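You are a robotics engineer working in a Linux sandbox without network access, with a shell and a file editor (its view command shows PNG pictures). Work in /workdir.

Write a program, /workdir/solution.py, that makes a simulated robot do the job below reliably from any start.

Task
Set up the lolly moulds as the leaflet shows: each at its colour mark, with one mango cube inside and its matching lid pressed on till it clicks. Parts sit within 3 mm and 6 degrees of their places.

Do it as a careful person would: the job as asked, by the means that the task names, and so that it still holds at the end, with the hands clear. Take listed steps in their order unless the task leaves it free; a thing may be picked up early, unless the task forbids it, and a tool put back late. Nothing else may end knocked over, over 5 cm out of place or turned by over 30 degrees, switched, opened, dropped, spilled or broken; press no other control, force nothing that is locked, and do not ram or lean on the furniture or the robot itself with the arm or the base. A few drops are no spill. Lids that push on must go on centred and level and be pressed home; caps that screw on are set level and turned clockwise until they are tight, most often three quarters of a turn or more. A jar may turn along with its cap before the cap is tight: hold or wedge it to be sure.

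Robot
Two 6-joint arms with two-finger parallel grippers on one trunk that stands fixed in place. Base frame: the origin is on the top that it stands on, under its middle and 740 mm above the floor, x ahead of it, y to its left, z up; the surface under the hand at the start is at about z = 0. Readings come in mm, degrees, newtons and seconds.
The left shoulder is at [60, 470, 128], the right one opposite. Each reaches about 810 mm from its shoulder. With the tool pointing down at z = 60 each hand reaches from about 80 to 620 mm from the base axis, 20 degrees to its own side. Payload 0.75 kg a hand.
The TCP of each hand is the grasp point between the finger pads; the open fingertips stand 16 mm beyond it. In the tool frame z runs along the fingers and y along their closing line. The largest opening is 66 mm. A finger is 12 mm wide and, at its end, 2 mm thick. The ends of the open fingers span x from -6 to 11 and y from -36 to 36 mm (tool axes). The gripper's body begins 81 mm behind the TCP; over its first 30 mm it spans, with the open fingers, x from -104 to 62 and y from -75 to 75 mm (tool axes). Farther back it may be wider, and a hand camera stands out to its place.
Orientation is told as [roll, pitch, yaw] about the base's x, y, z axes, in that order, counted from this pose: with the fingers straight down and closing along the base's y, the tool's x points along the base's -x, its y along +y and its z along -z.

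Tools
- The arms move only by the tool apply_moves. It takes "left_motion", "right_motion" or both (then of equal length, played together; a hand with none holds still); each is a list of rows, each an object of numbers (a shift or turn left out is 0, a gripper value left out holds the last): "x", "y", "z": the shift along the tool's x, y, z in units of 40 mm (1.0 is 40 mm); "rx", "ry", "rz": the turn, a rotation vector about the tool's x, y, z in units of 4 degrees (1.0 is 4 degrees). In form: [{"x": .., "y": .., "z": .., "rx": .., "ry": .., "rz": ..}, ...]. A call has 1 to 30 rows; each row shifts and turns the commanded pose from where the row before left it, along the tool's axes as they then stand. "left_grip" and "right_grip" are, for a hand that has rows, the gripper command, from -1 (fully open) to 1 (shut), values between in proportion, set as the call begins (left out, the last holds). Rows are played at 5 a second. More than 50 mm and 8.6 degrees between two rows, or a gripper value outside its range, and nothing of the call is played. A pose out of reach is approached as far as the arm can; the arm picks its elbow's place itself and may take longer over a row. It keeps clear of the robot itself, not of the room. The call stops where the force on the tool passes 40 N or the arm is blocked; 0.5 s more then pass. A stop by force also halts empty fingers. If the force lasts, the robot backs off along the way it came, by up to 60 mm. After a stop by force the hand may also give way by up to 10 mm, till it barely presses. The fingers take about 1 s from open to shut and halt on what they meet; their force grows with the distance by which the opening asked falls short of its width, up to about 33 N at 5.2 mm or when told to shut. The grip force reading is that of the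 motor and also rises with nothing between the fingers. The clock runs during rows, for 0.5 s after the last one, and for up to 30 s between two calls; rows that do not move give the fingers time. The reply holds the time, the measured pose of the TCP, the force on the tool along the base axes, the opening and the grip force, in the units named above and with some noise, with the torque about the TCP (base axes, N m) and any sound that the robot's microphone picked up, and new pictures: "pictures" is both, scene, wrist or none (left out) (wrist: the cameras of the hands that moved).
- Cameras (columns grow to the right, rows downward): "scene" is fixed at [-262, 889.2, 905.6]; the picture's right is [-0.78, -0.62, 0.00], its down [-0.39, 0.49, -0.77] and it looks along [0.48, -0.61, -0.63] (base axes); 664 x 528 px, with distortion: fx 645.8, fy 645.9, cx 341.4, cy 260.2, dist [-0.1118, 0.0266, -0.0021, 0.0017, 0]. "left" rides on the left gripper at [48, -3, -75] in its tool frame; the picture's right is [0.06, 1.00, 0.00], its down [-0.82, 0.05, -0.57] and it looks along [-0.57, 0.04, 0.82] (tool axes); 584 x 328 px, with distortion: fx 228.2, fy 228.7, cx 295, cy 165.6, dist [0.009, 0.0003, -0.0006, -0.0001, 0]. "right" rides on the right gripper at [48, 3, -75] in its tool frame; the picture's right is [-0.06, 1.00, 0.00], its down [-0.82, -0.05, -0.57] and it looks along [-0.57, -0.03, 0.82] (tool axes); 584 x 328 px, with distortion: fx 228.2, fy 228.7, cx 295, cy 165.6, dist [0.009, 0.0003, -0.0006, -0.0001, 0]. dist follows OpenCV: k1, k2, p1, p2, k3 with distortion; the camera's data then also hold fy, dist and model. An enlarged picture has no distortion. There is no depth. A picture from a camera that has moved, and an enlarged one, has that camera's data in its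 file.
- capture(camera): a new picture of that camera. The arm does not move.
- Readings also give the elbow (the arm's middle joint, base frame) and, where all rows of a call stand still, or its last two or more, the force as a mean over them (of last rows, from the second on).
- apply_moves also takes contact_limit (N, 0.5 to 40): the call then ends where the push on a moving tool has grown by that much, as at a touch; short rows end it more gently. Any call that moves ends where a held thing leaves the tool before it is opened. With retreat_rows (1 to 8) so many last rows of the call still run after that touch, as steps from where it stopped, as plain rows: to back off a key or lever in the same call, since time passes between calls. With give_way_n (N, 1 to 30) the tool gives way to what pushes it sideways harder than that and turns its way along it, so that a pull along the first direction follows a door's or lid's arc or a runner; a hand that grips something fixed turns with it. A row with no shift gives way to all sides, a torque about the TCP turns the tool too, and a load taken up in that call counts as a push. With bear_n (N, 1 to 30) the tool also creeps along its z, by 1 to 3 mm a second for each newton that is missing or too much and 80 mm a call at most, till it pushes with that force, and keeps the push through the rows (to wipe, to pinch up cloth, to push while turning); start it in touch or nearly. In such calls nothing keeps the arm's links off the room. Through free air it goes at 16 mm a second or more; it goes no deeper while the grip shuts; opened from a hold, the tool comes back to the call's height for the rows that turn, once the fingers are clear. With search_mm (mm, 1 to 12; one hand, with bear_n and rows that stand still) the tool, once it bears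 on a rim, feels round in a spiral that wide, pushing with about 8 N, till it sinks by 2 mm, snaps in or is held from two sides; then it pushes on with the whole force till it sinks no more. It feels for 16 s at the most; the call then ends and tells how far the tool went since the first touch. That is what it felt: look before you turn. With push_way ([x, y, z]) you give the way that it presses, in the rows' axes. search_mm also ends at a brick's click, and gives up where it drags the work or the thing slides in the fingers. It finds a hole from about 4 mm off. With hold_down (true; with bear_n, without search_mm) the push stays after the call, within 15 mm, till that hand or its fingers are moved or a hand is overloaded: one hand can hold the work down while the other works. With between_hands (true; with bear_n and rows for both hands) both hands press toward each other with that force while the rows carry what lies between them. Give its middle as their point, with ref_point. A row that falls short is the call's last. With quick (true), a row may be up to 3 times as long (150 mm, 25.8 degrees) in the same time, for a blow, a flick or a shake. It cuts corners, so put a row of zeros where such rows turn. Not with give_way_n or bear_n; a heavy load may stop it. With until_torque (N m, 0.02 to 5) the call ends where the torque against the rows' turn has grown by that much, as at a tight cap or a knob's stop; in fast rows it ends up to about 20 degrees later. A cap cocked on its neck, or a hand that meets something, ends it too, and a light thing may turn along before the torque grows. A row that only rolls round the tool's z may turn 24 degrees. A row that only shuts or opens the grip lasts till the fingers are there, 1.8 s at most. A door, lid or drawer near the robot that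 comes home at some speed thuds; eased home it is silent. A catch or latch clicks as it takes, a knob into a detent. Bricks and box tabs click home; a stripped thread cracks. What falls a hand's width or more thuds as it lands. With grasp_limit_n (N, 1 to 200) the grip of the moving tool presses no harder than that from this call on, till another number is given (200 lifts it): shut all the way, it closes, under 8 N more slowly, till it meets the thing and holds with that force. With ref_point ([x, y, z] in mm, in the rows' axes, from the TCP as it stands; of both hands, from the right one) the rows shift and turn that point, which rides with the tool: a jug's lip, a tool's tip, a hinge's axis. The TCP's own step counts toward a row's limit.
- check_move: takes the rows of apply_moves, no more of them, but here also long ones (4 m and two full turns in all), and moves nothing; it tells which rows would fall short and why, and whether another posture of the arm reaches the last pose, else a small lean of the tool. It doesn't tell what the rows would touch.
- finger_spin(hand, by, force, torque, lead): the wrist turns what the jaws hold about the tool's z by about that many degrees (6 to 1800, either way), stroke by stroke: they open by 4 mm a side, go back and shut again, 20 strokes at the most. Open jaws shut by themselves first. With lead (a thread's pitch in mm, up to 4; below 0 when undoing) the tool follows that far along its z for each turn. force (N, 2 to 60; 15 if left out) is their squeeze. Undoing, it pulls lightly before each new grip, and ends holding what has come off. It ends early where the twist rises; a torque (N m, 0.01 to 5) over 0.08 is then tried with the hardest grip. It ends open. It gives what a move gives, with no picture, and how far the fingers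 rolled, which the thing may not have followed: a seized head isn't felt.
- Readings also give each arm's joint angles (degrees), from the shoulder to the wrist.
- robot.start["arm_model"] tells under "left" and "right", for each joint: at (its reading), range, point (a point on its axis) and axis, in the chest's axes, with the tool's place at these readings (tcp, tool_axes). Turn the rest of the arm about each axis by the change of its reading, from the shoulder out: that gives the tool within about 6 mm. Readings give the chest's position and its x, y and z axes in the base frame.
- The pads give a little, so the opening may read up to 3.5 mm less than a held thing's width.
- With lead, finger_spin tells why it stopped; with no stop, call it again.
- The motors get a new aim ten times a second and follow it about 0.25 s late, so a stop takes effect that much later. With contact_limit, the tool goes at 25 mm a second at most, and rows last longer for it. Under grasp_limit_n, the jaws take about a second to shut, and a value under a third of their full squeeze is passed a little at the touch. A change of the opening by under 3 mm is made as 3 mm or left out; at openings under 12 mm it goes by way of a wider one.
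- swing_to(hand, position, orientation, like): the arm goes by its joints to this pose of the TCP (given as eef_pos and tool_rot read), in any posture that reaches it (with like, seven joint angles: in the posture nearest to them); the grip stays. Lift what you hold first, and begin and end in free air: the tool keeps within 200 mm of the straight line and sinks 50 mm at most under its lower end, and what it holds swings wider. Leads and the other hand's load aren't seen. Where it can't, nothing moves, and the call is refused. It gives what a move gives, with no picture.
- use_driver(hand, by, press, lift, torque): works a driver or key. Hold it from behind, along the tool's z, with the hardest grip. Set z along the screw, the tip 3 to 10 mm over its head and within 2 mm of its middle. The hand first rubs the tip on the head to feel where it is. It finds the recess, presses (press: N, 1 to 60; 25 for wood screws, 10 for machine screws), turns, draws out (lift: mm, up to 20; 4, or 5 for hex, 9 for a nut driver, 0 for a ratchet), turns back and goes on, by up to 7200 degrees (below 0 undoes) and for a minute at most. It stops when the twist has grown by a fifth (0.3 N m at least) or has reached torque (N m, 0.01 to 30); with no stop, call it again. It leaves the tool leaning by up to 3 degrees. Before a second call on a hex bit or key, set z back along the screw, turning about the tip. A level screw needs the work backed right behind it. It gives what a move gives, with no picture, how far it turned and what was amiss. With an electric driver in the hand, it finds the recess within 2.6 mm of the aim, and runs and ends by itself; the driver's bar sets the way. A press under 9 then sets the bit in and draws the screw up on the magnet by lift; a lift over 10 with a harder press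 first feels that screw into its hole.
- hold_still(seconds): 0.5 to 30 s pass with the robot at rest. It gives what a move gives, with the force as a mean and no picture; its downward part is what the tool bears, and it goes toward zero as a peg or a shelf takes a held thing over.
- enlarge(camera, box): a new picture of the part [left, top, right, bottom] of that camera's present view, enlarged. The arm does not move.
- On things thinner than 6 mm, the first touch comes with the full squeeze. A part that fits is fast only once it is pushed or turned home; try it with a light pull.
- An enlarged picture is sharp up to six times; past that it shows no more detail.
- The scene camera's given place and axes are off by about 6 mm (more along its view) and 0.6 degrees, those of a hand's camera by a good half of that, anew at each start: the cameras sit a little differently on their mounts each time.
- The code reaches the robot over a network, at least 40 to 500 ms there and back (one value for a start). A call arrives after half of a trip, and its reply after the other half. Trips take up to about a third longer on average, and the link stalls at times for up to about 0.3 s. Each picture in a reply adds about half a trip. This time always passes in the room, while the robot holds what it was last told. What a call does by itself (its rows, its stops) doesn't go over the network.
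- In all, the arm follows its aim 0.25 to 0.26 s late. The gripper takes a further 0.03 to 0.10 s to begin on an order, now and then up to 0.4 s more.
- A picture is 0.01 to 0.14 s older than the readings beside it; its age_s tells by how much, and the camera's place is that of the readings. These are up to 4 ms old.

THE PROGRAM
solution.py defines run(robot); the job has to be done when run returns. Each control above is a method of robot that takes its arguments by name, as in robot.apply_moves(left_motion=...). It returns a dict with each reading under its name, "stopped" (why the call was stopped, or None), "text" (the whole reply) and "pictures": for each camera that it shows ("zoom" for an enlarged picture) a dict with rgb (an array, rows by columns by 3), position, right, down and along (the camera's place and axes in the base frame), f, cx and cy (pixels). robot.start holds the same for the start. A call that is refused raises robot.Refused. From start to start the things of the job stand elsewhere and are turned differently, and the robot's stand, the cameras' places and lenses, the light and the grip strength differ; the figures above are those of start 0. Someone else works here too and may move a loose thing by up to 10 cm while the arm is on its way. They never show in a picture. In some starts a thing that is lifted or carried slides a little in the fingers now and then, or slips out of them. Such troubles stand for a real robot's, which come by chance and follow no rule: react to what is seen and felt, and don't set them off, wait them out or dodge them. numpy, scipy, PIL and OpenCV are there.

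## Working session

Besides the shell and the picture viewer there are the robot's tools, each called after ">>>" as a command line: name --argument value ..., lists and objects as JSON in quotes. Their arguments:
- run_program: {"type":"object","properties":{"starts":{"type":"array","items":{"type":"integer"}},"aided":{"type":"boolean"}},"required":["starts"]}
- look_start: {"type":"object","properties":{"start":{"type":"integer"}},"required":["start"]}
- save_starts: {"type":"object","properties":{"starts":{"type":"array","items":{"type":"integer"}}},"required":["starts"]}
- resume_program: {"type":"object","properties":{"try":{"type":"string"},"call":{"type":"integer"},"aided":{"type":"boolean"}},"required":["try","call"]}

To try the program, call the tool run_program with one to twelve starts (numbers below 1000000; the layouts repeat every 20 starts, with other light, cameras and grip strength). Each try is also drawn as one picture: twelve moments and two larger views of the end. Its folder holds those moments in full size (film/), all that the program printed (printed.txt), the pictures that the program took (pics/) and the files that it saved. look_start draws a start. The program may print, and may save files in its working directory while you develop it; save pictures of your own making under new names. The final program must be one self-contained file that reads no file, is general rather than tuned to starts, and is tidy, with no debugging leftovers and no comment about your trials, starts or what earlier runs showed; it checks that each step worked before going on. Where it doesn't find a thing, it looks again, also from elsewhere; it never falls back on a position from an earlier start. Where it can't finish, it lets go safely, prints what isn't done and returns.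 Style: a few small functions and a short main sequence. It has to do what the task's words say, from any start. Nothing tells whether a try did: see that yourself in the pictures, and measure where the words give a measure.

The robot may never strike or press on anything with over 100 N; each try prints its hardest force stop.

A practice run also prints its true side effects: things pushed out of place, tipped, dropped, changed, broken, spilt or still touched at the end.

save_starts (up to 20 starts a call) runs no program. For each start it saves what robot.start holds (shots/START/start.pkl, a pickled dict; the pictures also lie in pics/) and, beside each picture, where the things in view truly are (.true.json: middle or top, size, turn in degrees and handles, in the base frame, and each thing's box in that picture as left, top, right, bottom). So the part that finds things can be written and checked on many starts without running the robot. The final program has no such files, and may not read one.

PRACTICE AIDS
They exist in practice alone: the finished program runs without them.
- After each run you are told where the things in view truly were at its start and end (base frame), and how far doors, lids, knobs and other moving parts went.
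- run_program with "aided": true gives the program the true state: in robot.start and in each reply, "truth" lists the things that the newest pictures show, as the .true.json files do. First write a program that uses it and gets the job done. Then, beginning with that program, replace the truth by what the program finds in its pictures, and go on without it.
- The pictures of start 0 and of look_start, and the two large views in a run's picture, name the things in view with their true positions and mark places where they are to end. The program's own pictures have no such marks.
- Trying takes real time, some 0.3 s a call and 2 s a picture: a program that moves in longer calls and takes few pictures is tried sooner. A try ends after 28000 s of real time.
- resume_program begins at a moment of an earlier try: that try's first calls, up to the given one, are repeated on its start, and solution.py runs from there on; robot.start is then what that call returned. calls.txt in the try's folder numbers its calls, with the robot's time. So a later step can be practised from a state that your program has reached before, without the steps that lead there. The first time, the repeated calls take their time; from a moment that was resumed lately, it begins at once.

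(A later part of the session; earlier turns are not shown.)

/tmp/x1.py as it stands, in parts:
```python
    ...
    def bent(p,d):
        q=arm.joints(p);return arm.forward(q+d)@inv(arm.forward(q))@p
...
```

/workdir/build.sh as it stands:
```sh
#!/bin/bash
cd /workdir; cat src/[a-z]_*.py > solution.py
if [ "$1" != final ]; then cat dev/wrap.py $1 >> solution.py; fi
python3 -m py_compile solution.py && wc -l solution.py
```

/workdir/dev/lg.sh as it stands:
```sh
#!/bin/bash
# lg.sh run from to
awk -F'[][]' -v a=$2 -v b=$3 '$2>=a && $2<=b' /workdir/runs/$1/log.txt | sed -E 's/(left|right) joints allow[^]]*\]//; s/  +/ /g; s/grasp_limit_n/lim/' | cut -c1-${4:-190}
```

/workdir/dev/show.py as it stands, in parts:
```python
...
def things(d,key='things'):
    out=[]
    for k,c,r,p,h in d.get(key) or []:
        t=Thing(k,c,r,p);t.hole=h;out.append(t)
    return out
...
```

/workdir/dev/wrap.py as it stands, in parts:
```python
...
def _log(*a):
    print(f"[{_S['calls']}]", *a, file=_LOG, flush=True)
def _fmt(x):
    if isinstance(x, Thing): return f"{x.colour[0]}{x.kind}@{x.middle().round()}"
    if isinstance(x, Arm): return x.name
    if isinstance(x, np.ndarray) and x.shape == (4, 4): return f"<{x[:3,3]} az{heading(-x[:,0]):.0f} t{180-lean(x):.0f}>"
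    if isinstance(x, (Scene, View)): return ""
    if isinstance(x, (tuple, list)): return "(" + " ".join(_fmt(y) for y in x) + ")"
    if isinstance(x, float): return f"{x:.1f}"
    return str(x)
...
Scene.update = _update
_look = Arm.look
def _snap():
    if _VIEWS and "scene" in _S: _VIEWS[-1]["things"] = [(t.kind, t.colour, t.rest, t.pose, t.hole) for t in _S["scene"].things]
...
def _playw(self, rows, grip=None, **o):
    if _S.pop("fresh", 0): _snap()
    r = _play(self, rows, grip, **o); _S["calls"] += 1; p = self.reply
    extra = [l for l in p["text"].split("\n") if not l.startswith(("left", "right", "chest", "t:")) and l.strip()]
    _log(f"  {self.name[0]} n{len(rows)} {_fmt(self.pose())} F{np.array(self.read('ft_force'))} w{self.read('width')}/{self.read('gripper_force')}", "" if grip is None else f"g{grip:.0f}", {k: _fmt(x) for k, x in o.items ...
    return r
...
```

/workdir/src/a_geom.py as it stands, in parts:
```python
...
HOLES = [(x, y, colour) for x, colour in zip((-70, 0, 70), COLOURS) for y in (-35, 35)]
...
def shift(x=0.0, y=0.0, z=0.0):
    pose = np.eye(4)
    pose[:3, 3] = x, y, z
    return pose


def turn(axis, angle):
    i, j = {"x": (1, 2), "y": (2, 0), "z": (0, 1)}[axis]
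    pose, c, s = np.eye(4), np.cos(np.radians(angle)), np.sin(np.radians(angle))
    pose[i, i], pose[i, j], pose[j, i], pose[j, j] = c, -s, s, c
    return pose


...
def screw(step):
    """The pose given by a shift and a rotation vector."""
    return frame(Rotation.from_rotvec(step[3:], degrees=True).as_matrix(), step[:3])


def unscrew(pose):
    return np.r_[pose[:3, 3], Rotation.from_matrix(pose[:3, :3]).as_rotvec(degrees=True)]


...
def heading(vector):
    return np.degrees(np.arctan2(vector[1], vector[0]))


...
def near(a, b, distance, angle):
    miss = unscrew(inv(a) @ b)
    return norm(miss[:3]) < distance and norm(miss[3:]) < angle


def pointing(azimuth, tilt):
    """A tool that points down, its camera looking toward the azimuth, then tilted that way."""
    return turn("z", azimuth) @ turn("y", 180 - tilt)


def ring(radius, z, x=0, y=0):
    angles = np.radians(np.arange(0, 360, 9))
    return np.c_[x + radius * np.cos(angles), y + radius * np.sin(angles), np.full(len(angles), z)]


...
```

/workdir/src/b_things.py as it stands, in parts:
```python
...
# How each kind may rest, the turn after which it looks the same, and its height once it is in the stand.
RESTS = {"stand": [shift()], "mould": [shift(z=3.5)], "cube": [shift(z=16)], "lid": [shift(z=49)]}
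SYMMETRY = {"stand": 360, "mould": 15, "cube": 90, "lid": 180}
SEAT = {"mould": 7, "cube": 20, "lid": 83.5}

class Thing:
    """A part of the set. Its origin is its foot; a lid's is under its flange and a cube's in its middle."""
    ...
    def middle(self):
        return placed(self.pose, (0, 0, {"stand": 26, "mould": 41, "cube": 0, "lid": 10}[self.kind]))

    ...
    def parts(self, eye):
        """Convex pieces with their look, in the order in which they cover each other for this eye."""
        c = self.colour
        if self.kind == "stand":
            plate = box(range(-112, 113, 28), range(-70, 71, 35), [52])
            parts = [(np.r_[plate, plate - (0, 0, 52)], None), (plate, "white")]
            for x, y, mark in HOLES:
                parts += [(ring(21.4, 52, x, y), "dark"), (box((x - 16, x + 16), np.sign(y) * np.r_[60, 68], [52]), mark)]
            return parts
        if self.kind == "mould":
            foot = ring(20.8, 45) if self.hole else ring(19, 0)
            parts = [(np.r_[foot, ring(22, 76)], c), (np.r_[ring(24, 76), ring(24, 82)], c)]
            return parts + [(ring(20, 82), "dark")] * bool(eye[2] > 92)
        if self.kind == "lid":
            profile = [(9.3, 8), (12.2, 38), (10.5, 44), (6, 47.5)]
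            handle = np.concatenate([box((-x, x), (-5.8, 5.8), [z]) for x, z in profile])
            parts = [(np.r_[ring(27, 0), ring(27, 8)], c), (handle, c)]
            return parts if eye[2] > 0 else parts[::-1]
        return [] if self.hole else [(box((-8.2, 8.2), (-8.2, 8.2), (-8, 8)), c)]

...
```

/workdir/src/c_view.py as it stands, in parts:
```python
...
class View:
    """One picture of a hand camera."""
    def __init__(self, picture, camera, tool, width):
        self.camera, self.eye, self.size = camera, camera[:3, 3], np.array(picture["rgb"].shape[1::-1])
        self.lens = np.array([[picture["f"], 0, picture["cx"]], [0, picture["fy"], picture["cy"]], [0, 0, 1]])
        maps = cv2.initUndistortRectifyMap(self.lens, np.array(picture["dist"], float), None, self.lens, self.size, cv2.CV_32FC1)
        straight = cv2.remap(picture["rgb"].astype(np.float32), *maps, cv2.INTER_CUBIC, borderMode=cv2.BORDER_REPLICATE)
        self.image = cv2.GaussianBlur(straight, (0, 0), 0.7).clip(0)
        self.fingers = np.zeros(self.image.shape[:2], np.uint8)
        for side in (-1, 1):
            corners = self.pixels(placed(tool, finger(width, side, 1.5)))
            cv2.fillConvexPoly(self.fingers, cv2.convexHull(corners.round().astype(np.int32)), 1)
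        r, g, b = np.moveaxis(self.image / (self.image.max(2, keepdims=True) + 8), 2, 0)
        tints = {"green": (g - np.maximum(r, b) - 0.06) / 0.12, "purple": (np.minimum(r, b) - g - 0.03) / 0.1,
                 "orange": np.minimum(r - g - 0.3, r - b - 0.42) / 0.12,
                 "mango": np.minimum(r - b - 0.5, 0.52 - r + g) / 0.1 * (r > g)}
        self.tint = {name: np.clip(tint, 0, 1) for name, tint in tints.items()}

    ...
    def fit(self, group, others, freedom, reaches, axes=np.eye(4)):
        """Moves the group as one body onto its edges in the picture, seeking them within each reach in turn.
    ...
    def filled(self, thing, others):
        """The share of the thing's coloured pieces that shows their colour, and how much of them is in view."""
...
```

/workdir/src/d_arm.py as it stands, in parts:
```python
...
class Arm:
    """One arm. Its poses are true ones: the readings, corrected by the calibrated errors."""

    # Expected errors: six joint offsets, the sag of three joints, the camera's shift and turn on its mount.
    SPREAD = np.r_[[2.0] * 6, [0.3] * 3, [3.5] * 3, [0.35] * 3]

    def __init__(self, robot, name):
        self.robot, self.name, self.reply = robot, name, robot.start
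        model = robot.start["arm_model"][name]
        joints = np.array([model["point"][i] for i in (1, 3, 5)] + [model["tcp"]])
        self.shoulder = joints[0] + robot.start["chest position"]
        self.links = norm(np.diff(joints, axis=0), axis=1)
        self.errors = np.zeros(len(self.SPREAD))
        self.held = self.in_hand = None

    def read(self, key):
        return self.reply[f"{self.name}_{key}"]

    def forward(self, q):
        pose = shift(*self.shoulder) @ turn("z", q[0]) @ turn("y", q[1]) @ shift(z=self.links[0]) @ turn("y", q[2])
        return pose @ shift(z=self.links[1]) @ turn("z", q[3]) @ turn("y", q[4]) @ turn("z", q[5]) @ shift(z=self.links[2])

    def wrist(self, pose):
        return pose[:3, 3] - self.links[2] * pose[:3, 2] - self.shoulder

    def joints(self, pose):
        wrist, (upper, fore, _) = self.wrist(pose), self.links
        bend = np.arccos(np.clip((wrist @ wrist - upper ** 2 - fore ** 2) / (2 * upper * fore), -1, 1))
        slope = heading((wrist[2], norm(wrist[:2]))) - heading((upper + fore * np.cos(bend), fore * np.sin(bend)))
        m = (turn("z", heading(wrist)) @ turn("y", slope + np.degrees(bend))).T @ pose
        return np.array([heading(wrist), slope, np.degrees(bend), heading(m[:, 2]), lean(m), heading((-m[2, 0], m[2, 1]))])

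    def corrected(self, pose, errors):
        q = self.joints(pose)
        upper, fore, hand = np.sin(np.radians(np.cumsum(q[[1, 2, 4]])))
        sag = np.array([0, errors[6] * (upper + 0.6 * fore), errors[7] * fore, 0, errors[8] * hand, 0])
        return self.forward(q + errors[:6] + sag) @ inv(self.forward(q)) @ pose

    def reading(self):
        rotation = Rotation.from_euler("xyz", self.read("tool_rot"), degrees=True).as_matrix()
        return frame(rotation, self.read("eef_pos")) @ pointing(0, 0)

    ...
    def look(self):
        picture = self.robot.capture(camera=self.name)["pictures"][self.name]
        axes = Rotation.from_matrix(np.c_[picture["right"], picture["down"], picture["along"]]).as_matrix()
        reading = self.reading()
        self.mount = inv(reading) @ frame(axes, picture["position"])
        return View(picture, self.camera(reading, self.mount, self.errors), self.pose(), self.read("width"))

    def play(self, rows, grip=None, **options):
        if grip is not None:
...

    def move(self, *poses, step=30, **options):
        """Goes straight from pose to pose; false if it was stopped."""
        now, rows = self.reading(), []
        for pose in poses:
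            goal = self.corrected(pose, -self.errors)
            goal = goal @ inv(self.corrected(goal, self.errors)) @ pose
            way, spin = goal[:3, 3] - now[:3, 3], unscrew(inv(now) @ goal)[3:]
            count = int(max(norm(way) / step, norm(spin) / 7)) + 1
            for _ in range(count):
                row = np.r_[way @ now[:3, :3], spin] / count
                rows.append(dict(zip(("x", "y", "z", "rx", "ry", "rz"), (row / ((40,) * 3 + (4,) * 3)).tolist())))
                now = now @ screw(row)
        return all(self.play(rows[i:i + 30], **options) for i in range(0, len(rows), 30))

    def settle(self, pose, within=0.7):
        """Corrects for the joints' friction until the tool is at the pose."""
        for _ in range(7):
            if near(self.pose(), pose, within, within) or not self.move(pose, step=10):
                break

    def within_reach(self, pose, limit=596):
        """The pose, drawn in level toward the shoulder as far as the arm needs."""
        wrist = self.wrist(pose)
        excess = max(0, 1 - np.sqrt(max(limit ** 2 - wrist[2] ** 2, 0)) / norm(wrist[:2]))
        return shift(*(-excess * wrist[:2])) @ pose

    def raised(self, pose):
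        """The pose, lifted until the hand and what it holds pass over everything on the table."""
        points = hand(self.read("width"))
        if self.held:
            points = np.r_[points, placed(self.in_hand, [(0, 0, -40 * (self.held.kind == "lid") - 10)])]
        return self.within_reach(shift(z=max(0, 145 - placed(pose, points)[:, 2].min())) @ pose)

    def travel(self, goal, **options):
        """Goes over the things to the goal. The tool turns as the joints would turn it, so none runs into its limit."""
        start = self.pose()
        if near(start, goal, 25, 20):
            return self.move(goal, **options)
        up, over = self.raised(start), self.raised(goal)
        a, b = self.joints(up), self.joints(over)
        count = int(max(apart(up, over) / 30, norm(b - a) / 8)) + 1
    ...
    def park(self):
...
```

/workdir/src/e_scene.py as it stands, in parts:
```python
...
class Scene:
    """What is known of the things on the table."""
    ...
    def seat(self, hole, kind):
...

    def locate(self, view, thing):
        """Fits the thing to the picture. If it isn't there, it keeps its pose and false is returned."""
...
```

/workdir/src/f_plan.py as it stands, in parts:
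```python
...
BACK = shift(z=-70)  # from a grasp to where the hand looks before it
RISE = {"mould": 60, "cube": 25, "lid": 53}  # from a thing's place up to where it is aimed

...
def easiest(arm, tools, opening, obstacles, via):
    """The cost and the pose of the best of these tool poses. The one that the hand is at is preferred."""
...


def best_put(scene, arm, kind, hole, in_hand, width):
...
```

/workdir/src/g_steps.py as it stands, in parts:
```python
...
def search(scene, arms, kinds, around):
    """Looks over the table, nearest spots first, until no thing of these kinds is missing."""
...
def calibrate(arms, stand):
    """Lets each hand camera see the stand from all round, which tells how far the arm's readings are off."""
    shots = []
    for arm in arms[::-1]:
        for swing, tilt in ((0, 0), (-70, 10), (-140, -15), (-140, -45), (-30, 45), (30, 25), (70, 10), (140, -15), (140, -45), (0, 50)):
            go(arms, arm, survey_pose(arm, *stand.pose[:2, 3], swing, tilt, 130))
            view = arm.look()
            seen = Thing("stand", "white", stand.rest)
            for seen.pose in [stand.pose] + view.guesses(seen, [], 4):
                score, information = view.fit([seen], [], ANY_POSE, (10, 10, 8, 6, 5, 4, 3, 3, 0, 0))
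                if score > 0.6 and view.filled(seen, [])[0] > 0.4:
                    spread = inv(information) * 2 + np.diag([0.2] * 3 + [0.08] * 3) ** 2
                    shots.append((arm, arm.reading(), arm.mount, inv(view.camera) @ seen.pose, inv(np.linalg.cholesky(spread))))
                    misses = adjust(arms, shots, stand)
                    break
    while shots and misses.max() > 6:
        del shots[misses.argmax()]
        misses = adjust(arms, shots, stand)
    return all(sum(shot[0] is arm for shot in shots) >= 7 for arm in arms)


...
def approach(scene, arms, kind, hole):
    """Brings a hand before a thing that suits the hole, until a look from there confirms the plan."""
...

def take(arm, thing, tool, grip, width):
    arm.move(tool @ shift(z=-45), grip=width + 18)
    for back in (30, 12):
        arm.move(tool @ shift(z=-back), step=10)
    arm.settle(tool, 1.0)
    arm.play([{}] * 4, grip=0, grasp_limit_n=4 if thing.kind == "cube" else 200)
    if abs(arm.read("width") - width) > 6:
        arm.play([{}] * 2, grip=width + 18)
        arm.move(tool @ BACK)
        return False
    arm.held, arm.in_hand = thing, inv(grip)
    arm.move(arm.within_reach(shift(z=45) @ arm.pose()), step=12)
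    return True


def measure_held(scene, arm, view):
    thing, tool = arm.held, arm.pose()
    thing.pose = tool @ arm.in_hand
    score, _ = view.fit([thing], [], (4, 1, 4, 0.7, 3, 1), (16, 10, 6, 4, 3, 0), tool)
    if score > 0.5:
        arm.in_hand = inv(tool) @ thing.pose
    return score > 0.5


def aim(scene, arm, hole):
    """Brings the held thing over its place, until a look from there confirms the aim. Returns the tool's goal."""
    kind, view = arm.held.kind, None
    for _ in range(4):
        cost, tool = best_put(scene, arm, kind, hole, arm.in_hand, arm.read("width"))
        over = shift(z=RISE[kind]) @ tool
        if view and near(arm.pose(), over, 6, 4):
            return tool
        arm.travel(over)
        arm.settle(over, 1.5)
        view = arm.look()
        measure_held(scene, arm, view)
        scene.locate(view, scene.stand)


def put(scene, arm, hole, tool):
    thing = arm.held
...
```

```bash
cd /workdir && ls runs old && dev/lg.sh 007_start3 40 130 170
```

```text
old:
src_007
src_v0

runs:
002_start1
003_start14
004_start4
004_start7
005_start16
005_start2
006_start14
007_start3
008_start14
008_start3
009_start3
010_start3
011_start14
011_start3
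[40] l n20 <[343.4 -26.5 170. ] az78 t15> F[ 7. -12.6 4.8] w66.0/0.0 
[41] look 18 left <[343.4 -26.5 170. ] az78 t15>
[41] adjust 18 2.9 [339.9 -66.7 0. 0. 0. 3.1]
[42] l n12 <[359.5 23.1 169.8] az78 t45> F[10.4 -8.7 0.5] w66.0/0.0 
[43] look 19 left <[359.5 23.1 169.8] az78 t45>
[43] adjust 19 3.0 [339.9 -66.9 0. 0. 0. 3.2]
[44] l n30 <[301.4 21.7 176.4] az-41 t47> F[ 5.4 -10.9 -0.3] w66.0/0.0 
[45] l n4 <[294.7 21.9 177. ] az-63 t50> F[ 4.5 -10.1 0.1] w66.0/0.1 
[46] look 20 left <[294.7 21.9 177. ] az-63 t50>
[46] adjust 20 3.2 [339.9 -67.2 0. 0. 0. 3.2]
[46] calibrate (wstand@[340. -67. 26.]) -> True
[47] l n13 <[326.2 302. 230.4] az-32 t1> F[-6.8 3.4 -5.3] w66.0/0.0 
[48] look 21 left <[326.2 302. 230.4] az-32 t1>
[48] update +gmould@[471. 230. 43.] +gmould@[385. 229. 43.] +omould@[471. 149. 43.] +pmould@[385. 310. 43.] +pmould@[470. 311. 44.] +mcube@[294. 176. 16.] +mcube@[294. 23
[49] l n7 <[204.3 299.6 232.2] az-51 t0> F[ 4.9 -5.3 3.3] w66.0/0.0 
[50] look 22 left <[204.3 299.6 232.2] az-51 t0>
[50] update +omould@[387. 148. 43.] +mcube@[253. 286. 16.]
[50] search ((280 300)) -> True
[50] search ((330 329.1)) -> True
[50] best_take (mould (70 -35 purple)) -> (left pmould@[470. 311. 44.] <[469.1 311.3 78.1] az-22 t34> <[-1.2 0. 74.9] az-0 t34> 44)
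[51] l n11 <[431.7 324.4 139.1] az-22 t34> F[1.4 0.5 5.1] w66.0/0.0 g66 
[52] look 23 left <[431.7 324.4 139.1] az-22 t34>
[52] best_take (mould (70 -35 purple)) -> (left pmould@[471. 310. 44.] <[469.9 310.7 77.6] az-20 t34> <[-1.2 0. 74.9] az-0 t34> 44)
[52] approach (mould (70 -35 purple)) -> (left pmould@[471. 310. 44.] <[469.9 310.7 77.6] az-20 t34> <[-1.2 0. 74.9] az-0 t34> 44)
[53] l n1 <[443.2 322.8 110.9] az-20 t33> F[-6.6 3.3 0. ] w61.9/0.1 g62 
[54] l n2 <[454.1 316.7 101.2] az-20 t34> F[-7.6 2.8 1.3] w61.9/0.0 
[55] l n2 <[462.4 313.4 87.2] az-20 t34> F[-7.2 4.1 0.5] w61.9/0.2 
[56] l n2 <[470.3 308.8 77.7] az-20 t34> F[-7.8 3.3 1.9] w61.9/0.1 
[57] l n1 <[470.8 308.9 77.9] az-21 t34> F[-4.5 1.1 -0.7] w61.9/0.0 
[58] l n1 <[472.6 310.3 78.7] az-20 t35> F[ 4.5 -2.1 1.7] w61.9/0.1 
[59] l n1 <[470.9 311.7 76.8] az-20 t34> F[ 4.6 -1.6 -0.9] w61.9/0.1 
[60] l n1 <[470.2 312. 76.4] az-20 t34> F[ 6.4 -2.3 -1.4] w61.9/0.0 
[61] l n1 <[468.7 311.3 75.4] az-20 t33> F[ 5.2 -2.8 -2.8] w61.9/0.1 
[62] l n1 <[469.3 310.8 75.9] az-20 t34> F[ 7.4 -4.5 -2.8] w61.9/0.0 
[63] l n4 <[469.3 310. 76.5] az-20 t34> F[ 8.9 -3. 0.1] w42.4/32.8 g0 {'lim': '200'} 
[64] l n4 <[465. 311.1 115.5] az-21 t33> F[ 1.4 -0.3 -7.6] w42.4/32.7 
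[64] take (left pmould@[471. 310. 44.] <[469.9 310.7 77.6] az-20 t34> <[-1.2 0. 74.9] az-0 t34> 44) -> True
[65] l n22 <[414.8 -99.5 153.7] az-58 t35> F[ 0.8 -1.6 3.9] w42.4/32.4 
[66] l n2 <[410.5 -97.9 129.9] az-57 t33> F[ 5.3 -11.2 3.2] w42.4/33.2 
[67] l n1 <[411.7 -96.9 127.9] az-57 t33> F[ 3.5 -6.5 -2.4] w42.4/33.0 
[68] l n2 <[411.1 -96.7 129.8] az-57 t33> F[ 1.3 -1.8 -6. ] w42.4/32.9 
[69] l n1 <[411.6 -96.4 139.6] az-57 t34> F[ 4. -6.9 -4.6] w42.4/33.2 
[70] look 24 left <[411.6 -96.4 139.6] az-57 t34>
[70] held True moved in tool axes [-2.1 1.4 -2. ] [-0. -0.6 0.1]
[70] stand True [ 0.3 -0.3 0.3] 0.43
[70] aim (left (70 -35 purple)) -> <[410.4 -97.5 76.4] az-56 t33>
[71] l n1 <[412.2 -96.3 143.8] az-56 t34> F[-2.2 3.1 -6.1] w42.4/32.9 
[72] l n2 <[410.5 -98.3 139.9] az-56 t34> F[ 6.3 -11.2 3.4] w42.4/33.3 
[73] l n2 <[409.4 -98.1 134.4] az-57 t34> F[ 2. -3.1 2.9] w42.4/32.8 
[74] l n1 <[408. -97.7 129.7] az-56 t33> F[-10.6 17.7 -4.4] w42.4/33.4 
[75] l n1 <[409.4 -97.4 128.6] az-56 t33> F[-9.6 17.5 -2.9] w42.4/32.4 
[76] l n1 <[411.4 -97.7 130.5] az-56 t33> F[-11.2 18.5 -3.7] w42.4/33.0 
[77] l n1 <[412.3 -98.2 129.2] az-56 t34> F[ 4.4 -6.2 3.1] w42.4/33.0 
[78] l n1 <[410. -98.1 125.9] az-57 t33> F[ 4.8 -9.3 2.7] w42.4/32.3 
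[79] l n2 <[410. -98. 117.7] az-56 t33> F[ 5.7 -10.3 2.6] w42.4/32.6 
[80] l n3 <[410.6 -96.6 101.5] az-56 t33> F[ 9. -13.9 1.9] w42.4/32.9 
[81] l n3 <[410.8 -96.8 92.7] az-56 t34> F[ 6.2 -10.2 1.8] w42.4/32.8 
[82] l n3 <[410.3 -98.3 88.2] az-57 t34> F[-0.8 1.7 3.2] w42.4/32.3 
[83] l n4 <[410.3 -98.4 87.5] az-57 t34> F[-1.1 2.4 2.6] w56.4/0.1 g56 
[84] l n3 <[409.4 -97.5 107.6] az-57 t33> F[-3.3 6.5 -4.2] w56.4/0.0 
[85] l n3 <[385.2 -55.9 149. ] az-56 t33> F[ 10.9 -16.2 1.2] w66.0/0.0 g66 
[86] look 25 left <[385.2 -55.9 149. ] az-56 t33>
[86] stand True [1.8 3.4 2.2] -2.48
[86] put (left (70 -35 purple) <[410.4 -97.5 76.4] az-56 t33>) -> True
[86] serve (mould (70 -35 purple)) -> True
[86] best_take (mould (0 -35 orange)) -> (left omould@[471. 149. 43.] <[469.9 148.8 77.3] az-7 t34> <[-1.2 0. 74.9] az-0 t34> 44)
[87] l n12 <[428.8 151.1 147.8] az-6 t35> F[ 1.5 -3.3 3.5] w66.0/0.1 g66 
[88] look 26 left <[428.8 151.1 147.8] az-6 t35>
[88] update ~gmould@[472. 232. 44.][-0.3 3.6 1.3]
[88] best_take (mould (0 -35 orange)) -> (left omould@[472. 151. 44.] <[471.1 151.1 77.8] az-11 t34> <[-1.2 0. 74.9] az-0 t34> 44)
[88] approach (mould (0 -35 orange)) -> (left omould@[472. 151. 44.] <[471.1 151.1 77.8] az-11 t34> <[-1.2 0. 74.9] az-0 t34> 44)
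[89] l n2 <[447.8 156.6 117.7] az-11 t35> F[ 0.3 -1.5 3.7] w61.9/0.1 g62 
[90] l n2 <[450.8 155.6 96.2] az-12 t33> F[-5.9 7. 0. ] w61.9/0.2 
[91] l n2 <[464.4 152.9 87.4] az-11 t34> F[-7.1 6.2 1.7] w61.9/0.1 
[92] l n2 <[471. 151.8 78.7] az-11 t34> F[-6.2 5.6 2.1] w61.9/0.1 
[93] l n1 <[471.9 150.9 77.3] az-11 t34> F[-6.9 5.9 1.6] w61.9/0.0 
[94] l n4 <[473.3 150.9 77.9] az-11 t34> F[-4.3 4.8 0.4] w42.4/31.8 g0 {'lim': '200'} 
[95] l n4 <[472. 151.7 108.6] az-12 t33> F[ 0.2 -1.4 -7.4] w42.4/32.8 
[95] take (left omould@[472. 151. 44.] <[471.1 151.1 77.8] az-11 t34> <[-1.2 0. 74.9] az-0 t34> 44) -> True
[96] l n18 <[ 343.7 -102. 155.6] az-59 t35> F[ 3.1 -5.7 3.5] w42.4/33.2 
[97] l n2 <[343.8 -98.1 143.4] az-59 t34> F[ 1.3 -3.9 3.7] w42.4/32.4 
[98] l n1 <[342.9 -97.1 138.3] az-59 t34> F[-0.5 0. 0.9] w42.4/32.6 
[99] l n1 <[342.1 -96.1 139.5] az-59 t33> F[-5.4 12.9 -3.7] w42.4/33.0 
[100] l n1 <[341.3 -97.8 142.2] az-59 t34> F[-5.7 12.3 -2.2] w42.4/33.0 
[101] look 27 left <[341.3 -97.8 142.2] az-59 t34>
[101] held True moved in tool axes [ 1.6 1.4 -2. ] [ 0. -0.3 -0.1]
[101] stand True [ 1.4 -2.6 -0.7] 1.32
[102] l n1 <[ 345.2 -103.6 142.3] az-57 t34> F[-6.6 16. -2.6] w42.4/33.1 
[103] l n1 <[ 343.7 -105. 140.4] az-58 t34> F[-2.5 5.2 1. ] w42.4/33.2 
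[104] l n1 <[ 344.5 -105.6 141. ] az-58 t34> F[ 1.5 -2.2 2.1] w42.4/32.7 
[105] l n1 <[ 342.6 -104.3 137.1] az-58 t33> F[-0.9 3.1 -1.7] w42.4/32.9 
[106] l n1 <[ 343.7 -104. 136.6] az-57 t33> F[-0.4 -0.5 -1.3] w42.4/32.2 
[107] l n1 <[ 344.4 -103.5 136.7] az-58 t33> F[ 3.6 -8.4 0.3] w42.4/32.7 
[108] l n1 <[ 345.3 -102.8 137.6] az-58 t33> F[ 2.8 -6.3 -0.3] w42.4/33.2 
[109] l n1 <[ 345.9 -104.1 136.8] az-58 t34> F[ 8.1 -17.9 0.2] w42.4/32.6 
[110] look 28 left <[ 345.9 -104.1 136.8] az-58 t34>
[110] held True moved in tool axes [ 0.4 0.3 -0.2] [-0.1 0.1 -0. ]
[110] stand True [-0.6 1.3 0.5] -0.58
[110] aim (left (0 -35 orange)) -> <[ 343.5 -102.9 80.6] az-58 t34>
[111] l n1 <[ 343. -103.7 140. ] az-58 t34> F[ 8.8 -19. 0. ] w42.4/32.5 
[112] l n1 <[ 342.2 -103.2 136.3] az-59 t34> F[ 7.5 -17.2 1.3] w42.4/32.8 
[113] l n1 <[ 343.7 -102.7 133.6] az-58 t34> F[ 7.1 -17.1 1.4] w42.4/33.0 
[114] l n3 <[ 345.4 -102.2 128.3] az-59 t34> F[ 4.8 -11. 1.3] w42.4/33.0 
[115] l n4 <[ 344.6 -103.4 121. ] az-58 t35> F[ 1.6 -0.8 4.2] w42.4/32.8 
[116] l n6 <[ 342.3 -104.1 96.1] az-58 t34> F[ 2. -2.4 3.5] w42.4/32.7 
[117] l n3 <[ 342. -104.2 82.4] az-58 t34> F[-0.6 -1.4 3.8] w42.1/32.1 
[118] l n4 <[ 343. -102.9 80.4] az-58 t33> F[ 0.9 -1.4 3.7] w56.2/0.1 g56 
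[119] l n3 <[ 341.6 -100. 91.8] az-58 t31> F[ 1.2 -1.4 -5.5] w56.2/0.1 
[120] l n3 <[321. -61.5 163.4] az-58 t35> F[ 6.4 -13.6 -0.2] w66.0/0.1 g66 
[121] look 29 left <[321. -61.5 163.4] az-58 t35>
[121] stand True [-3.1 -1.3 -1.8] 1.28
[121] put (left (0 -35 orange) <[ 343.5 -102.9 80.6] az-58 t34>) -> True
[121] serve (mould (0 -35 orange)) -> True
[121] best_take (mould (-70 -35 green)) -> (left gmould@[472. 232. 44.] <[472. 231.9 78.4] az-23 t24> <[ 0.4 0. 74.9] az-0 t24> 44)
[122] l n21 <[442.7 243.6 150.3] az-22 t25> F[ 2.7 -2.4 3.7] w66.0/0.0 g66 
[123] look 30 left <[442.7 243.6 150.3] az-22 t25>
[123] best_take (mould (-70 -35 green)) -> (left gmould@[471. 231. 43.] <[471.6 230.4 77.4] az-21 t24> <[ 0.4 0. 74.9] az-0 t24> 44)
[123] approach (mould (-70 -35 green)) -> (left gmould@[471. 231. 43.] <[471.6 230.4 77.4] az-21 t24> <[ 0.4 0. 74.9] az-0 t24> 44)
[124] l n2 <[452.4 237.2 118.8] az-21 t24> F[-0.5 1. 3.3] w61.9/0.1 g62 
[125] l n2 <[456.7 235.2 101.4] az-21 t23> F[-7.3 4.2 0.2] w61.9/0.0 
[126] l n2 <[467.6 232.1 87.7] az-21 t24> F[-7.7 5. 0. ] w61.9/0.1 
[127] l n2 <[471.7 230.3 78.1] az-21 t24> F[-7.6 4.5 0.4] w61.9/0.1 
[128] l n4 <[473.5 230.3 78.1] az-21 t24> F[-7.8 5.3 0.4] w42.4/32.8 g0 {'lim': '200'} 
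[129] l n4 <[472.9 231.8 109.7] az-20 t23> F[ 0.2 -0.2 -6.3] w42.4/32.8 
[129] take (left gmould@[471. 231. 43.] <[471.6 230.4 77.4] az-21 t24> <[ 0.4 0. 74.9] az-0 t24> 44) -> True
[130] l n22 <[ 271.3 -106.9 140.8] az-73 t24> F[ 4.9 -16.2 3.2] w42.4/32.7 
```

View /workdir/runs/007_start3/film.png

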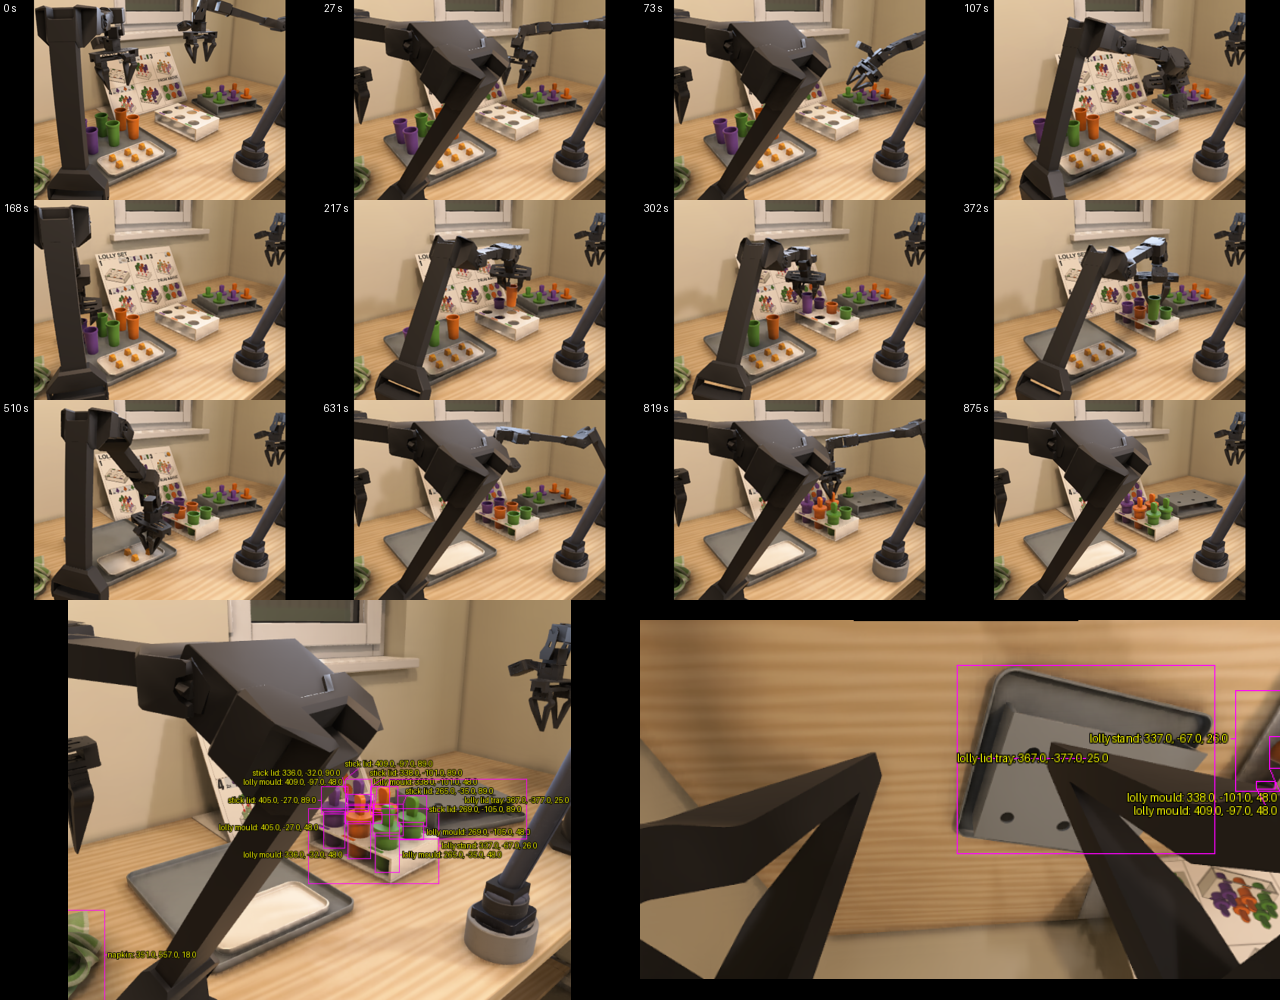

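```bash
cd /workdir && python3 - <<'EOF'
import re
def sub(f,a,b):
    s=open(f).read();assert a in s,(f,a);open(f,'w').write(s.replace(a,b))
f='src/b_things.py'
sub(f,'[(9.3, 8), (12.2, 38), (10.5, 44), (6, 47.5)]','[(8.8, 9.5), (12.2, 36), (11, 44), (5.5, 47.5)]')
sub(f,'(-5.8, 5.8)','(-5.6, 5.6)');sub(f,'ring(27, 8)','ring(27, 9.5)')
sub(f,'"lid": [shift(z=49)]','"lid": [shift(z=49.5)]');sub(f,'"lid": 83.5','"lid": 83')
f='src/d_arm.py'
sub(f,'''[0.35] * 3]

''','''[0.35] * 3]
    # How far friction lets each joint trail its command, and the torque (N m) that bends it by one degree.
    PLAY = np.array([0.1, 0.55, 0.3, 0, 0, 0])
    STIFFNESS = np.array([1.5, 5.3, 4.5, 1.3, 1.6, 1.0])

''')
sub(f,'''        self.errors = np.zeros(len(self.SPREAD))
        self.held = self.in_hand = None
''','''        self.errors, self.ways = np.zeros(len(self.SPREAD)), np.zeros(6)
        self.held = self.in_hand = self.mount = None
''')
sub(f,'''    def corrected(self, pose, errors):
        q = self.joints(pose)
        upper, fore, hand = np.sin(np.radians(np.cumsum(q[[1, 2, 4]])))
        sag = np.array([0, errors[6] * (upper + 0.6 * fore), errors[7] * fore, 0, errors[8] * hand, 0])
        return self.forward(q + errors[:6] + sag) @ inv(self.forward(q)) @ pose
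''','''    def bent(self, pose, change):
        q = self.joints(pose)
        return self.forward(q + change) @ inv(self.forward(q)) @ pose

    def corrected(self, pose, errors):
        upper, fore, last = np.sin(np.radians(np.cumsum(self.joints(pose)[[1, 2, 4]])))
        sag = np.array([0, errors[6] * (upper + 0.6 * fore), errors[7] * fore, 0, errors[8] * last, 0])
        return self.bent(pose, errors[:6] + sag)
''')
s=open(f).read();a=s.index('    def move(');b=s.index('    def within_reach')
s=s[:a]+'''    def move(self, *poses, step=30, **options):
        """Goes straight from pose to pose, taking up the play of each joint that turns back; false if it was stopped."""
        now, last, ways, rows = self.reading(), self.pose(), self.ways, []
        for pose in poses:
            change, last = self.joints(pose) - self.joints(last), pose
            self.ways = np.where(np.abs(change) > 0.1, np.sign(change), self.ways)
            goal = self.corrected(pose, -self.errors)
            goal = self.bent(goal @ inv(self.corrected(goal, self.errors)) @ pose, (self.ways - ways) * self.PLAY)
            way, spin = goal[:3, 3] - now[:3, 3], unscrew(inv(now) @ goal)[3:]
            count = int(max(norm(way) / step, norm(spin) / 7)) + 1
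            for _ in range(count):
                row = np.r_[way @ now[:3, :3], spin] / count
                rows.append(dict(zip(("x", "y", "z", "rx", "ry", "rz"), (row / ((40,) * 3 + (4,) * 3)).tolist())))
                now = now @ screw(row)
        return all(self.play(rows[i:i + 30], **options) for i in range(0, len(rows), 30))

    def lower(self, tool, *heights):
        """Goes down toward the pose in steps, each of which makes up for the error of the one before."""
        return all(self.move(shift(z=height) @ tool, step=7) for height in heights)

    def centre(self, tool):
        """Swings the wrist, whose joints have the least play, until the held thing is straight over its goal."""
        for _ in range(3):
            pose = self.pose()
            point, pivot = (pose @ self.in_hand)[:3, 3], self.wrist(pose) + self.shoulder
            miss = ((tool @ self.in_hand)[:3, 3] - point)[:2]
            if norm(miss) < 0.8:
                break
            x, y = np.degrees(miss / (pivot - point)[2])
            self.move(shift(*pivot) @ turn("x", y) @ turn("y", -x) @ shift(*-pivot) @ pose)

    def push(self, tool, force):
        """Aims past the pose by as much as the joints bend when the held thing presses straight down with the force."""
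        pose = shift(z=(self.pose() - tool)[2, 3]) @ tool
        levers = np.degrees([((self.bent(pose, joint) - pose) @ self.in_hand)[2, 3] for joint in np.eye(6)]) / 1000
        return self.move(self.bent(pose, (self.read("ft_force")[2] - force) * levers / self.STIFFNESS), step=5)

    def lift(self, height):
        return self.move(self.within_reach(shift(z=height) @ self.pose()), step=12)

'''+s[b:]
open(f,'w').write(s)
f='src/f_plan.py'
sub(f,'{"mould": 60,','{"mould": 72,')
f='src/g_steps.py'
sub(f,'score > 0.6 and view','score > 0.5 and view')
s=open(f).read();a=s.index('def take(')
s=s[:a]+'''def take(arm, thing, tool, grip, width):
    """Closes the hand on the thing and lifts it; false if the hand met something or didn't get hold of it."""
    if all(arm.move(tool @ shift(z=-back), step=12, grip=width + 18) for back in (48, 30, 17, 8, 0)):
        if not near(arm.pose(), tool, 2.5, 1.5):
            arm.move(tool)
        arm.play([{}] * 4, grip=0, grasp_limit_n=4 if thing.kind == "cube" else 200)
        if abs(arm.read("width") - width) < 6:
            arm.held, arm.in_hand = thing, inv(arm.pose()) @ tool @ inv(grip)
            arm.lift(45)
            return True
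        arm.play([{}] * 2, grip=width + 18)
    arm.move(tool @ BACK)
    return False


def measure_held(scene, arm, view):
    """Finds how the thing sits in the fingers. It may have slid or swung about the line on which they close."""
    thing, tool, fits = arm.held, arm.pose(), []
    for freedom in ((3, 2, 3, 0.5, 0.7, 1), (10, 2, 10, 1, 10, 3)):
        thing.pose = tool @ arm.in_hand
        fits.append((view.fit([thing], [], freedom, (16, 10, 6, 4, 3, 0), tool)[0] - 0.1 * len(fits), thing.pose))
    score, thing.pose = max(fits, key=lambda fit: fit[0])
    if score > 0.5:
        arm.in_hand = inv(tool) @ thing.pose
    return score > 0.5


def aim(scene, arm, hole):
    """Brings the held thing over its place, until a look from there confirms the aim. Returns the tool's goal."""
    kind, seen = arm.held.kind, False
    for _ in range(5):
        if arm.read("width") < 7:
            return None
        cost, tool = best_put(scene, arm, kind, hole, arm.in_hand, arm.read("width"))
        over = shift(z=RISE[kind]) @ tool
        if seen and near(arm.pose(), over, 12, 4):
            return tool
        seen = False
        if arm.travel(over):
            view = arm.look()
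            measure_held(scene, arm, view)
            seen = scene.locate(view, scene.stand)


def press(arm, tool):
    """Presses the held lid ever harder until it clicks, then takes the load off again."""
    for force in (12, 20, 27, 33, 35):
        if "snap" in arm.reply["text"] or not arm.push(tool, force):
            break
    clicked = "snap" in arm.reply["text"]
    arm.push(tool, 4)
    return clicked


def put(arm, tool):
    """Lowers the held thing to its place; false if it didn't get there."""
    kind = arm.held.kind
    above, inside = {"mould": ((62, 55, 49), (39, 26, 13, 2)), "cube": ((15, 7), (0,)), "lid": ((38, 26, 17, 10), (5, 0))}[kind]
    if not arm.lower(tool, *above):
        return False
    arm.centre(tool)
    for height in inside:
        if "snap" in arm.reply["text"]:
            break
        if not arm.lower(tool, height) or (arm.pose() - tool)[2, 3] > height + 9:
            return False
    return press(arm, tool) if kind == "lid" else arm.read("width") > 7


def let_go(arm):
    arm.play([{}] * 4, grip=arm.read("width") + (8 if arm.held.kind == "cube" else 14))
    arm.held = None
    arm.lift(35)
    arm.move(arm.within_reach(arm.pose() @ shift(z=-55)), grip=66)


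def top_view(arm, spot):
    """A pose from which the camera looks straight down on the spot."""
    azimuth = heading(spot[:2] - arm.shoulder[:2])
    poses = [shift(*spot[:2], 255) @ pointing(azimuth + swing, -32) @ shift(-48, 0, 75) for swing in (-150, -120, -90, 90, 120, 150)]
    return easiest(arm, poses, 66, [], lambda pose: pose)[1]


def check(scene, arm, thing):
    if thing.kind == "cube":
        arm.travel(top_view(arm, thing.middle()))
    view = arm.look()
    scene.locate(view, scene.stand)
    seen = Thing(thing.kind, thing.colour, thing.rest, thing.pose)
    seen.hole = thing.hole
    if thing.kind == "cube":
        return True
    score = view.fit([seen], [t for t in scene.things if t is not thing], (2, 2, 5, 0.3, 0.3, 15), (6, 4, 3, 3, 0))[0]
    return score, view.filled(thing, scene.things), unscrew(inv(thing.pose) @ seen.pose)


def serve(scene, arms, kind, hole):
    """Fetches a thing of this kind and puts it at the hole."""
    plan = approach(scene, arms, kind, hole)
    if plan is None or not take(*plan):
        return False
    arm, thing, source = plan[:3]
    for _ in range(4):
        tool = aim(scene, arm, hole)
        if tool is None:
            break
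        if put(arm, tool):
            let_go(arm)
            thing.hole, thing.pose = hole, scene.seat(hole, kind)
            return check(scene, arm, thing)
        arm.lift(RISE[kind] - (arm.pose() - tool)[2, 3])
    if arm.read("width") > 7:
        arm.travel(shift(z=50) @ source)
        arm.lower(source, 42, 30, 15, 2)
    let_go(arm)
    scene.things.remove(thing)
    return False


def run(robot):
    scene, arms = Scene(), [Arm(robot, "left"), Arm(robot, "right")]
    search(scene, arms, ["stand"], (330, -40))
    calibrate(arms, scene.stand)
    scene.things = [scene.stand]
    search(scene, arms, ["mould", "cube"], (280, 300))
    for kind, arm in (("mould", arms[0]), ("cube", arms[0]), ("lid", arms[1])):
        search(scene, arms, [kind], (330, 0.7 * arm.shoulder[1]))
        for hole in sorted(HOLES, key=lambda hole: -norm(scene.seat(hole, kind)[:3, 3] - arm.shoulder)):
            if not any(serve(scene, arms, kind, hole) for _ in range(3)):
                print(f"Not done: the {kind} at a {hole[2]} mark and what follows it.")
                return
    for arm in arms:
        arm.park()
'''
open(f,'w').write(s)
sub('src/e_scene.py','if score > 0.6 and','if score > (0.5 if thing.kind == "stand" else 0.6) and')
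sub('src/c_view.py','        self.camera, self.eye, self.size = camera','        self.camera, self.eye, self.size = camera')
EOF
grep -n "picture" dev/wrap.py src/c_view.py | head; grep -n "picture" old/src_007/c_view.py | head -5
```

```text
dev/wrap.py:52:    _VIEWS.append(dict(call=_S["calls"], arm=self.name, picture={k: x for k, x in v.picture.items() if k != "rgb"}, camera=v.camera, tool=self.pose(), width=self.read("width"), in_hand=self.in_hand if self.held else None))
src/c_view.py:14:    """One picture of a hand camera."""
src/c_view.py:16:    def __init__(self, picture, camera, tool, width):
src/c_view.py:17:        self.camera, self.eye, self.size = camera, camera[:3, 3], np.array(picture["rgb"].shape[1::-1])
src/c_view.py:18:        self.lens = np.array([[picture["f"], 0, picture["cx"]], [0, picture["fy"], picture["cy"]], [0, 0, 1]])
src/c_view.py:19:        maps = cv2.initUndistortRectifyMap(self.lens, np.array(picture["dist"], float), None, self.lens, self.size, cv2.CV_32FC1)
src/c_view.py:20:        straight = cv2.remap(picture["rgb"].astype(np.float32), *maps, cv2.INTER_CUBIC, borderMode=cv2.BORDER_REPLICATE)
src/c_view.py:41:        """Those of the others that may touch the thing in the picture."""
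src/c_view.py:49:        """A picture of piece numbers, and for each number its thing, its look and its outline's corners."""
src/c_view.py:92:        """How far along each normal the picture has an edge, and how clear it is (0 to 1)."""
14:    """One picture of a hand camera."""
16:    def __init__(self, picture, camera, tool, width):
17:        self.camera, self.eye, self.size = camera, camera[:3, 3], np.array(picture["rgb"].shape[1::-1])
18:        self.lens = np.array([[picture["f"], 0, picture["cx"]], [0, picture["fy"], picture["cy"]], [0, 0, 1]])
19:        maps = cv2.initUndistortRectifyMap(self.lens, np.array(picture["dist"], float), None, self.lens, self.size, cv2.CV_32FC1)
```

```bash
cd /workdir && python3 - <<'EOF'
def sub(f,a,b):
    s=open(f).read();assert a in s,(f,a);open(f,'w').write(s.replace(a,b))
f='dev/wrap.py'
sub(f,'_look = Arm.look\n','''_vi = View.__init__
def _vinit(self, picture, *a): _vi(self, picture, *a); self.picture = picture
View.__init__ = _vinit
_put = put
def put(arm, tool, *a):
    _S["goal"] = tool
    try: return _put(arm, tool, *a)
    finally: _S.pop("goal")
_look = Arm.look
''')
sub(f,'''    _log(f"  {self.name[0]} n{len(rows)} {_fmt(self.pose())} F''','''    where = _fmt(self.pose())
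    if "goal" in _S: where = f"d{((self.pose() - _S['goal']) @ self.in_hand)[:3, 3]} r{unscrew(self.pose() @ inv(_S['goal']))[3:]}"
    _log(f"  {self.name[0]} n{len(rows)} {where} F''')
sub(f,'''    if isinstance(x, float): return f"{x:.1f}"''','''    if isinstance(x, float): return f"{x:.2f}"''')
EOF
./build.sh
```

```text
900 solution.py
```

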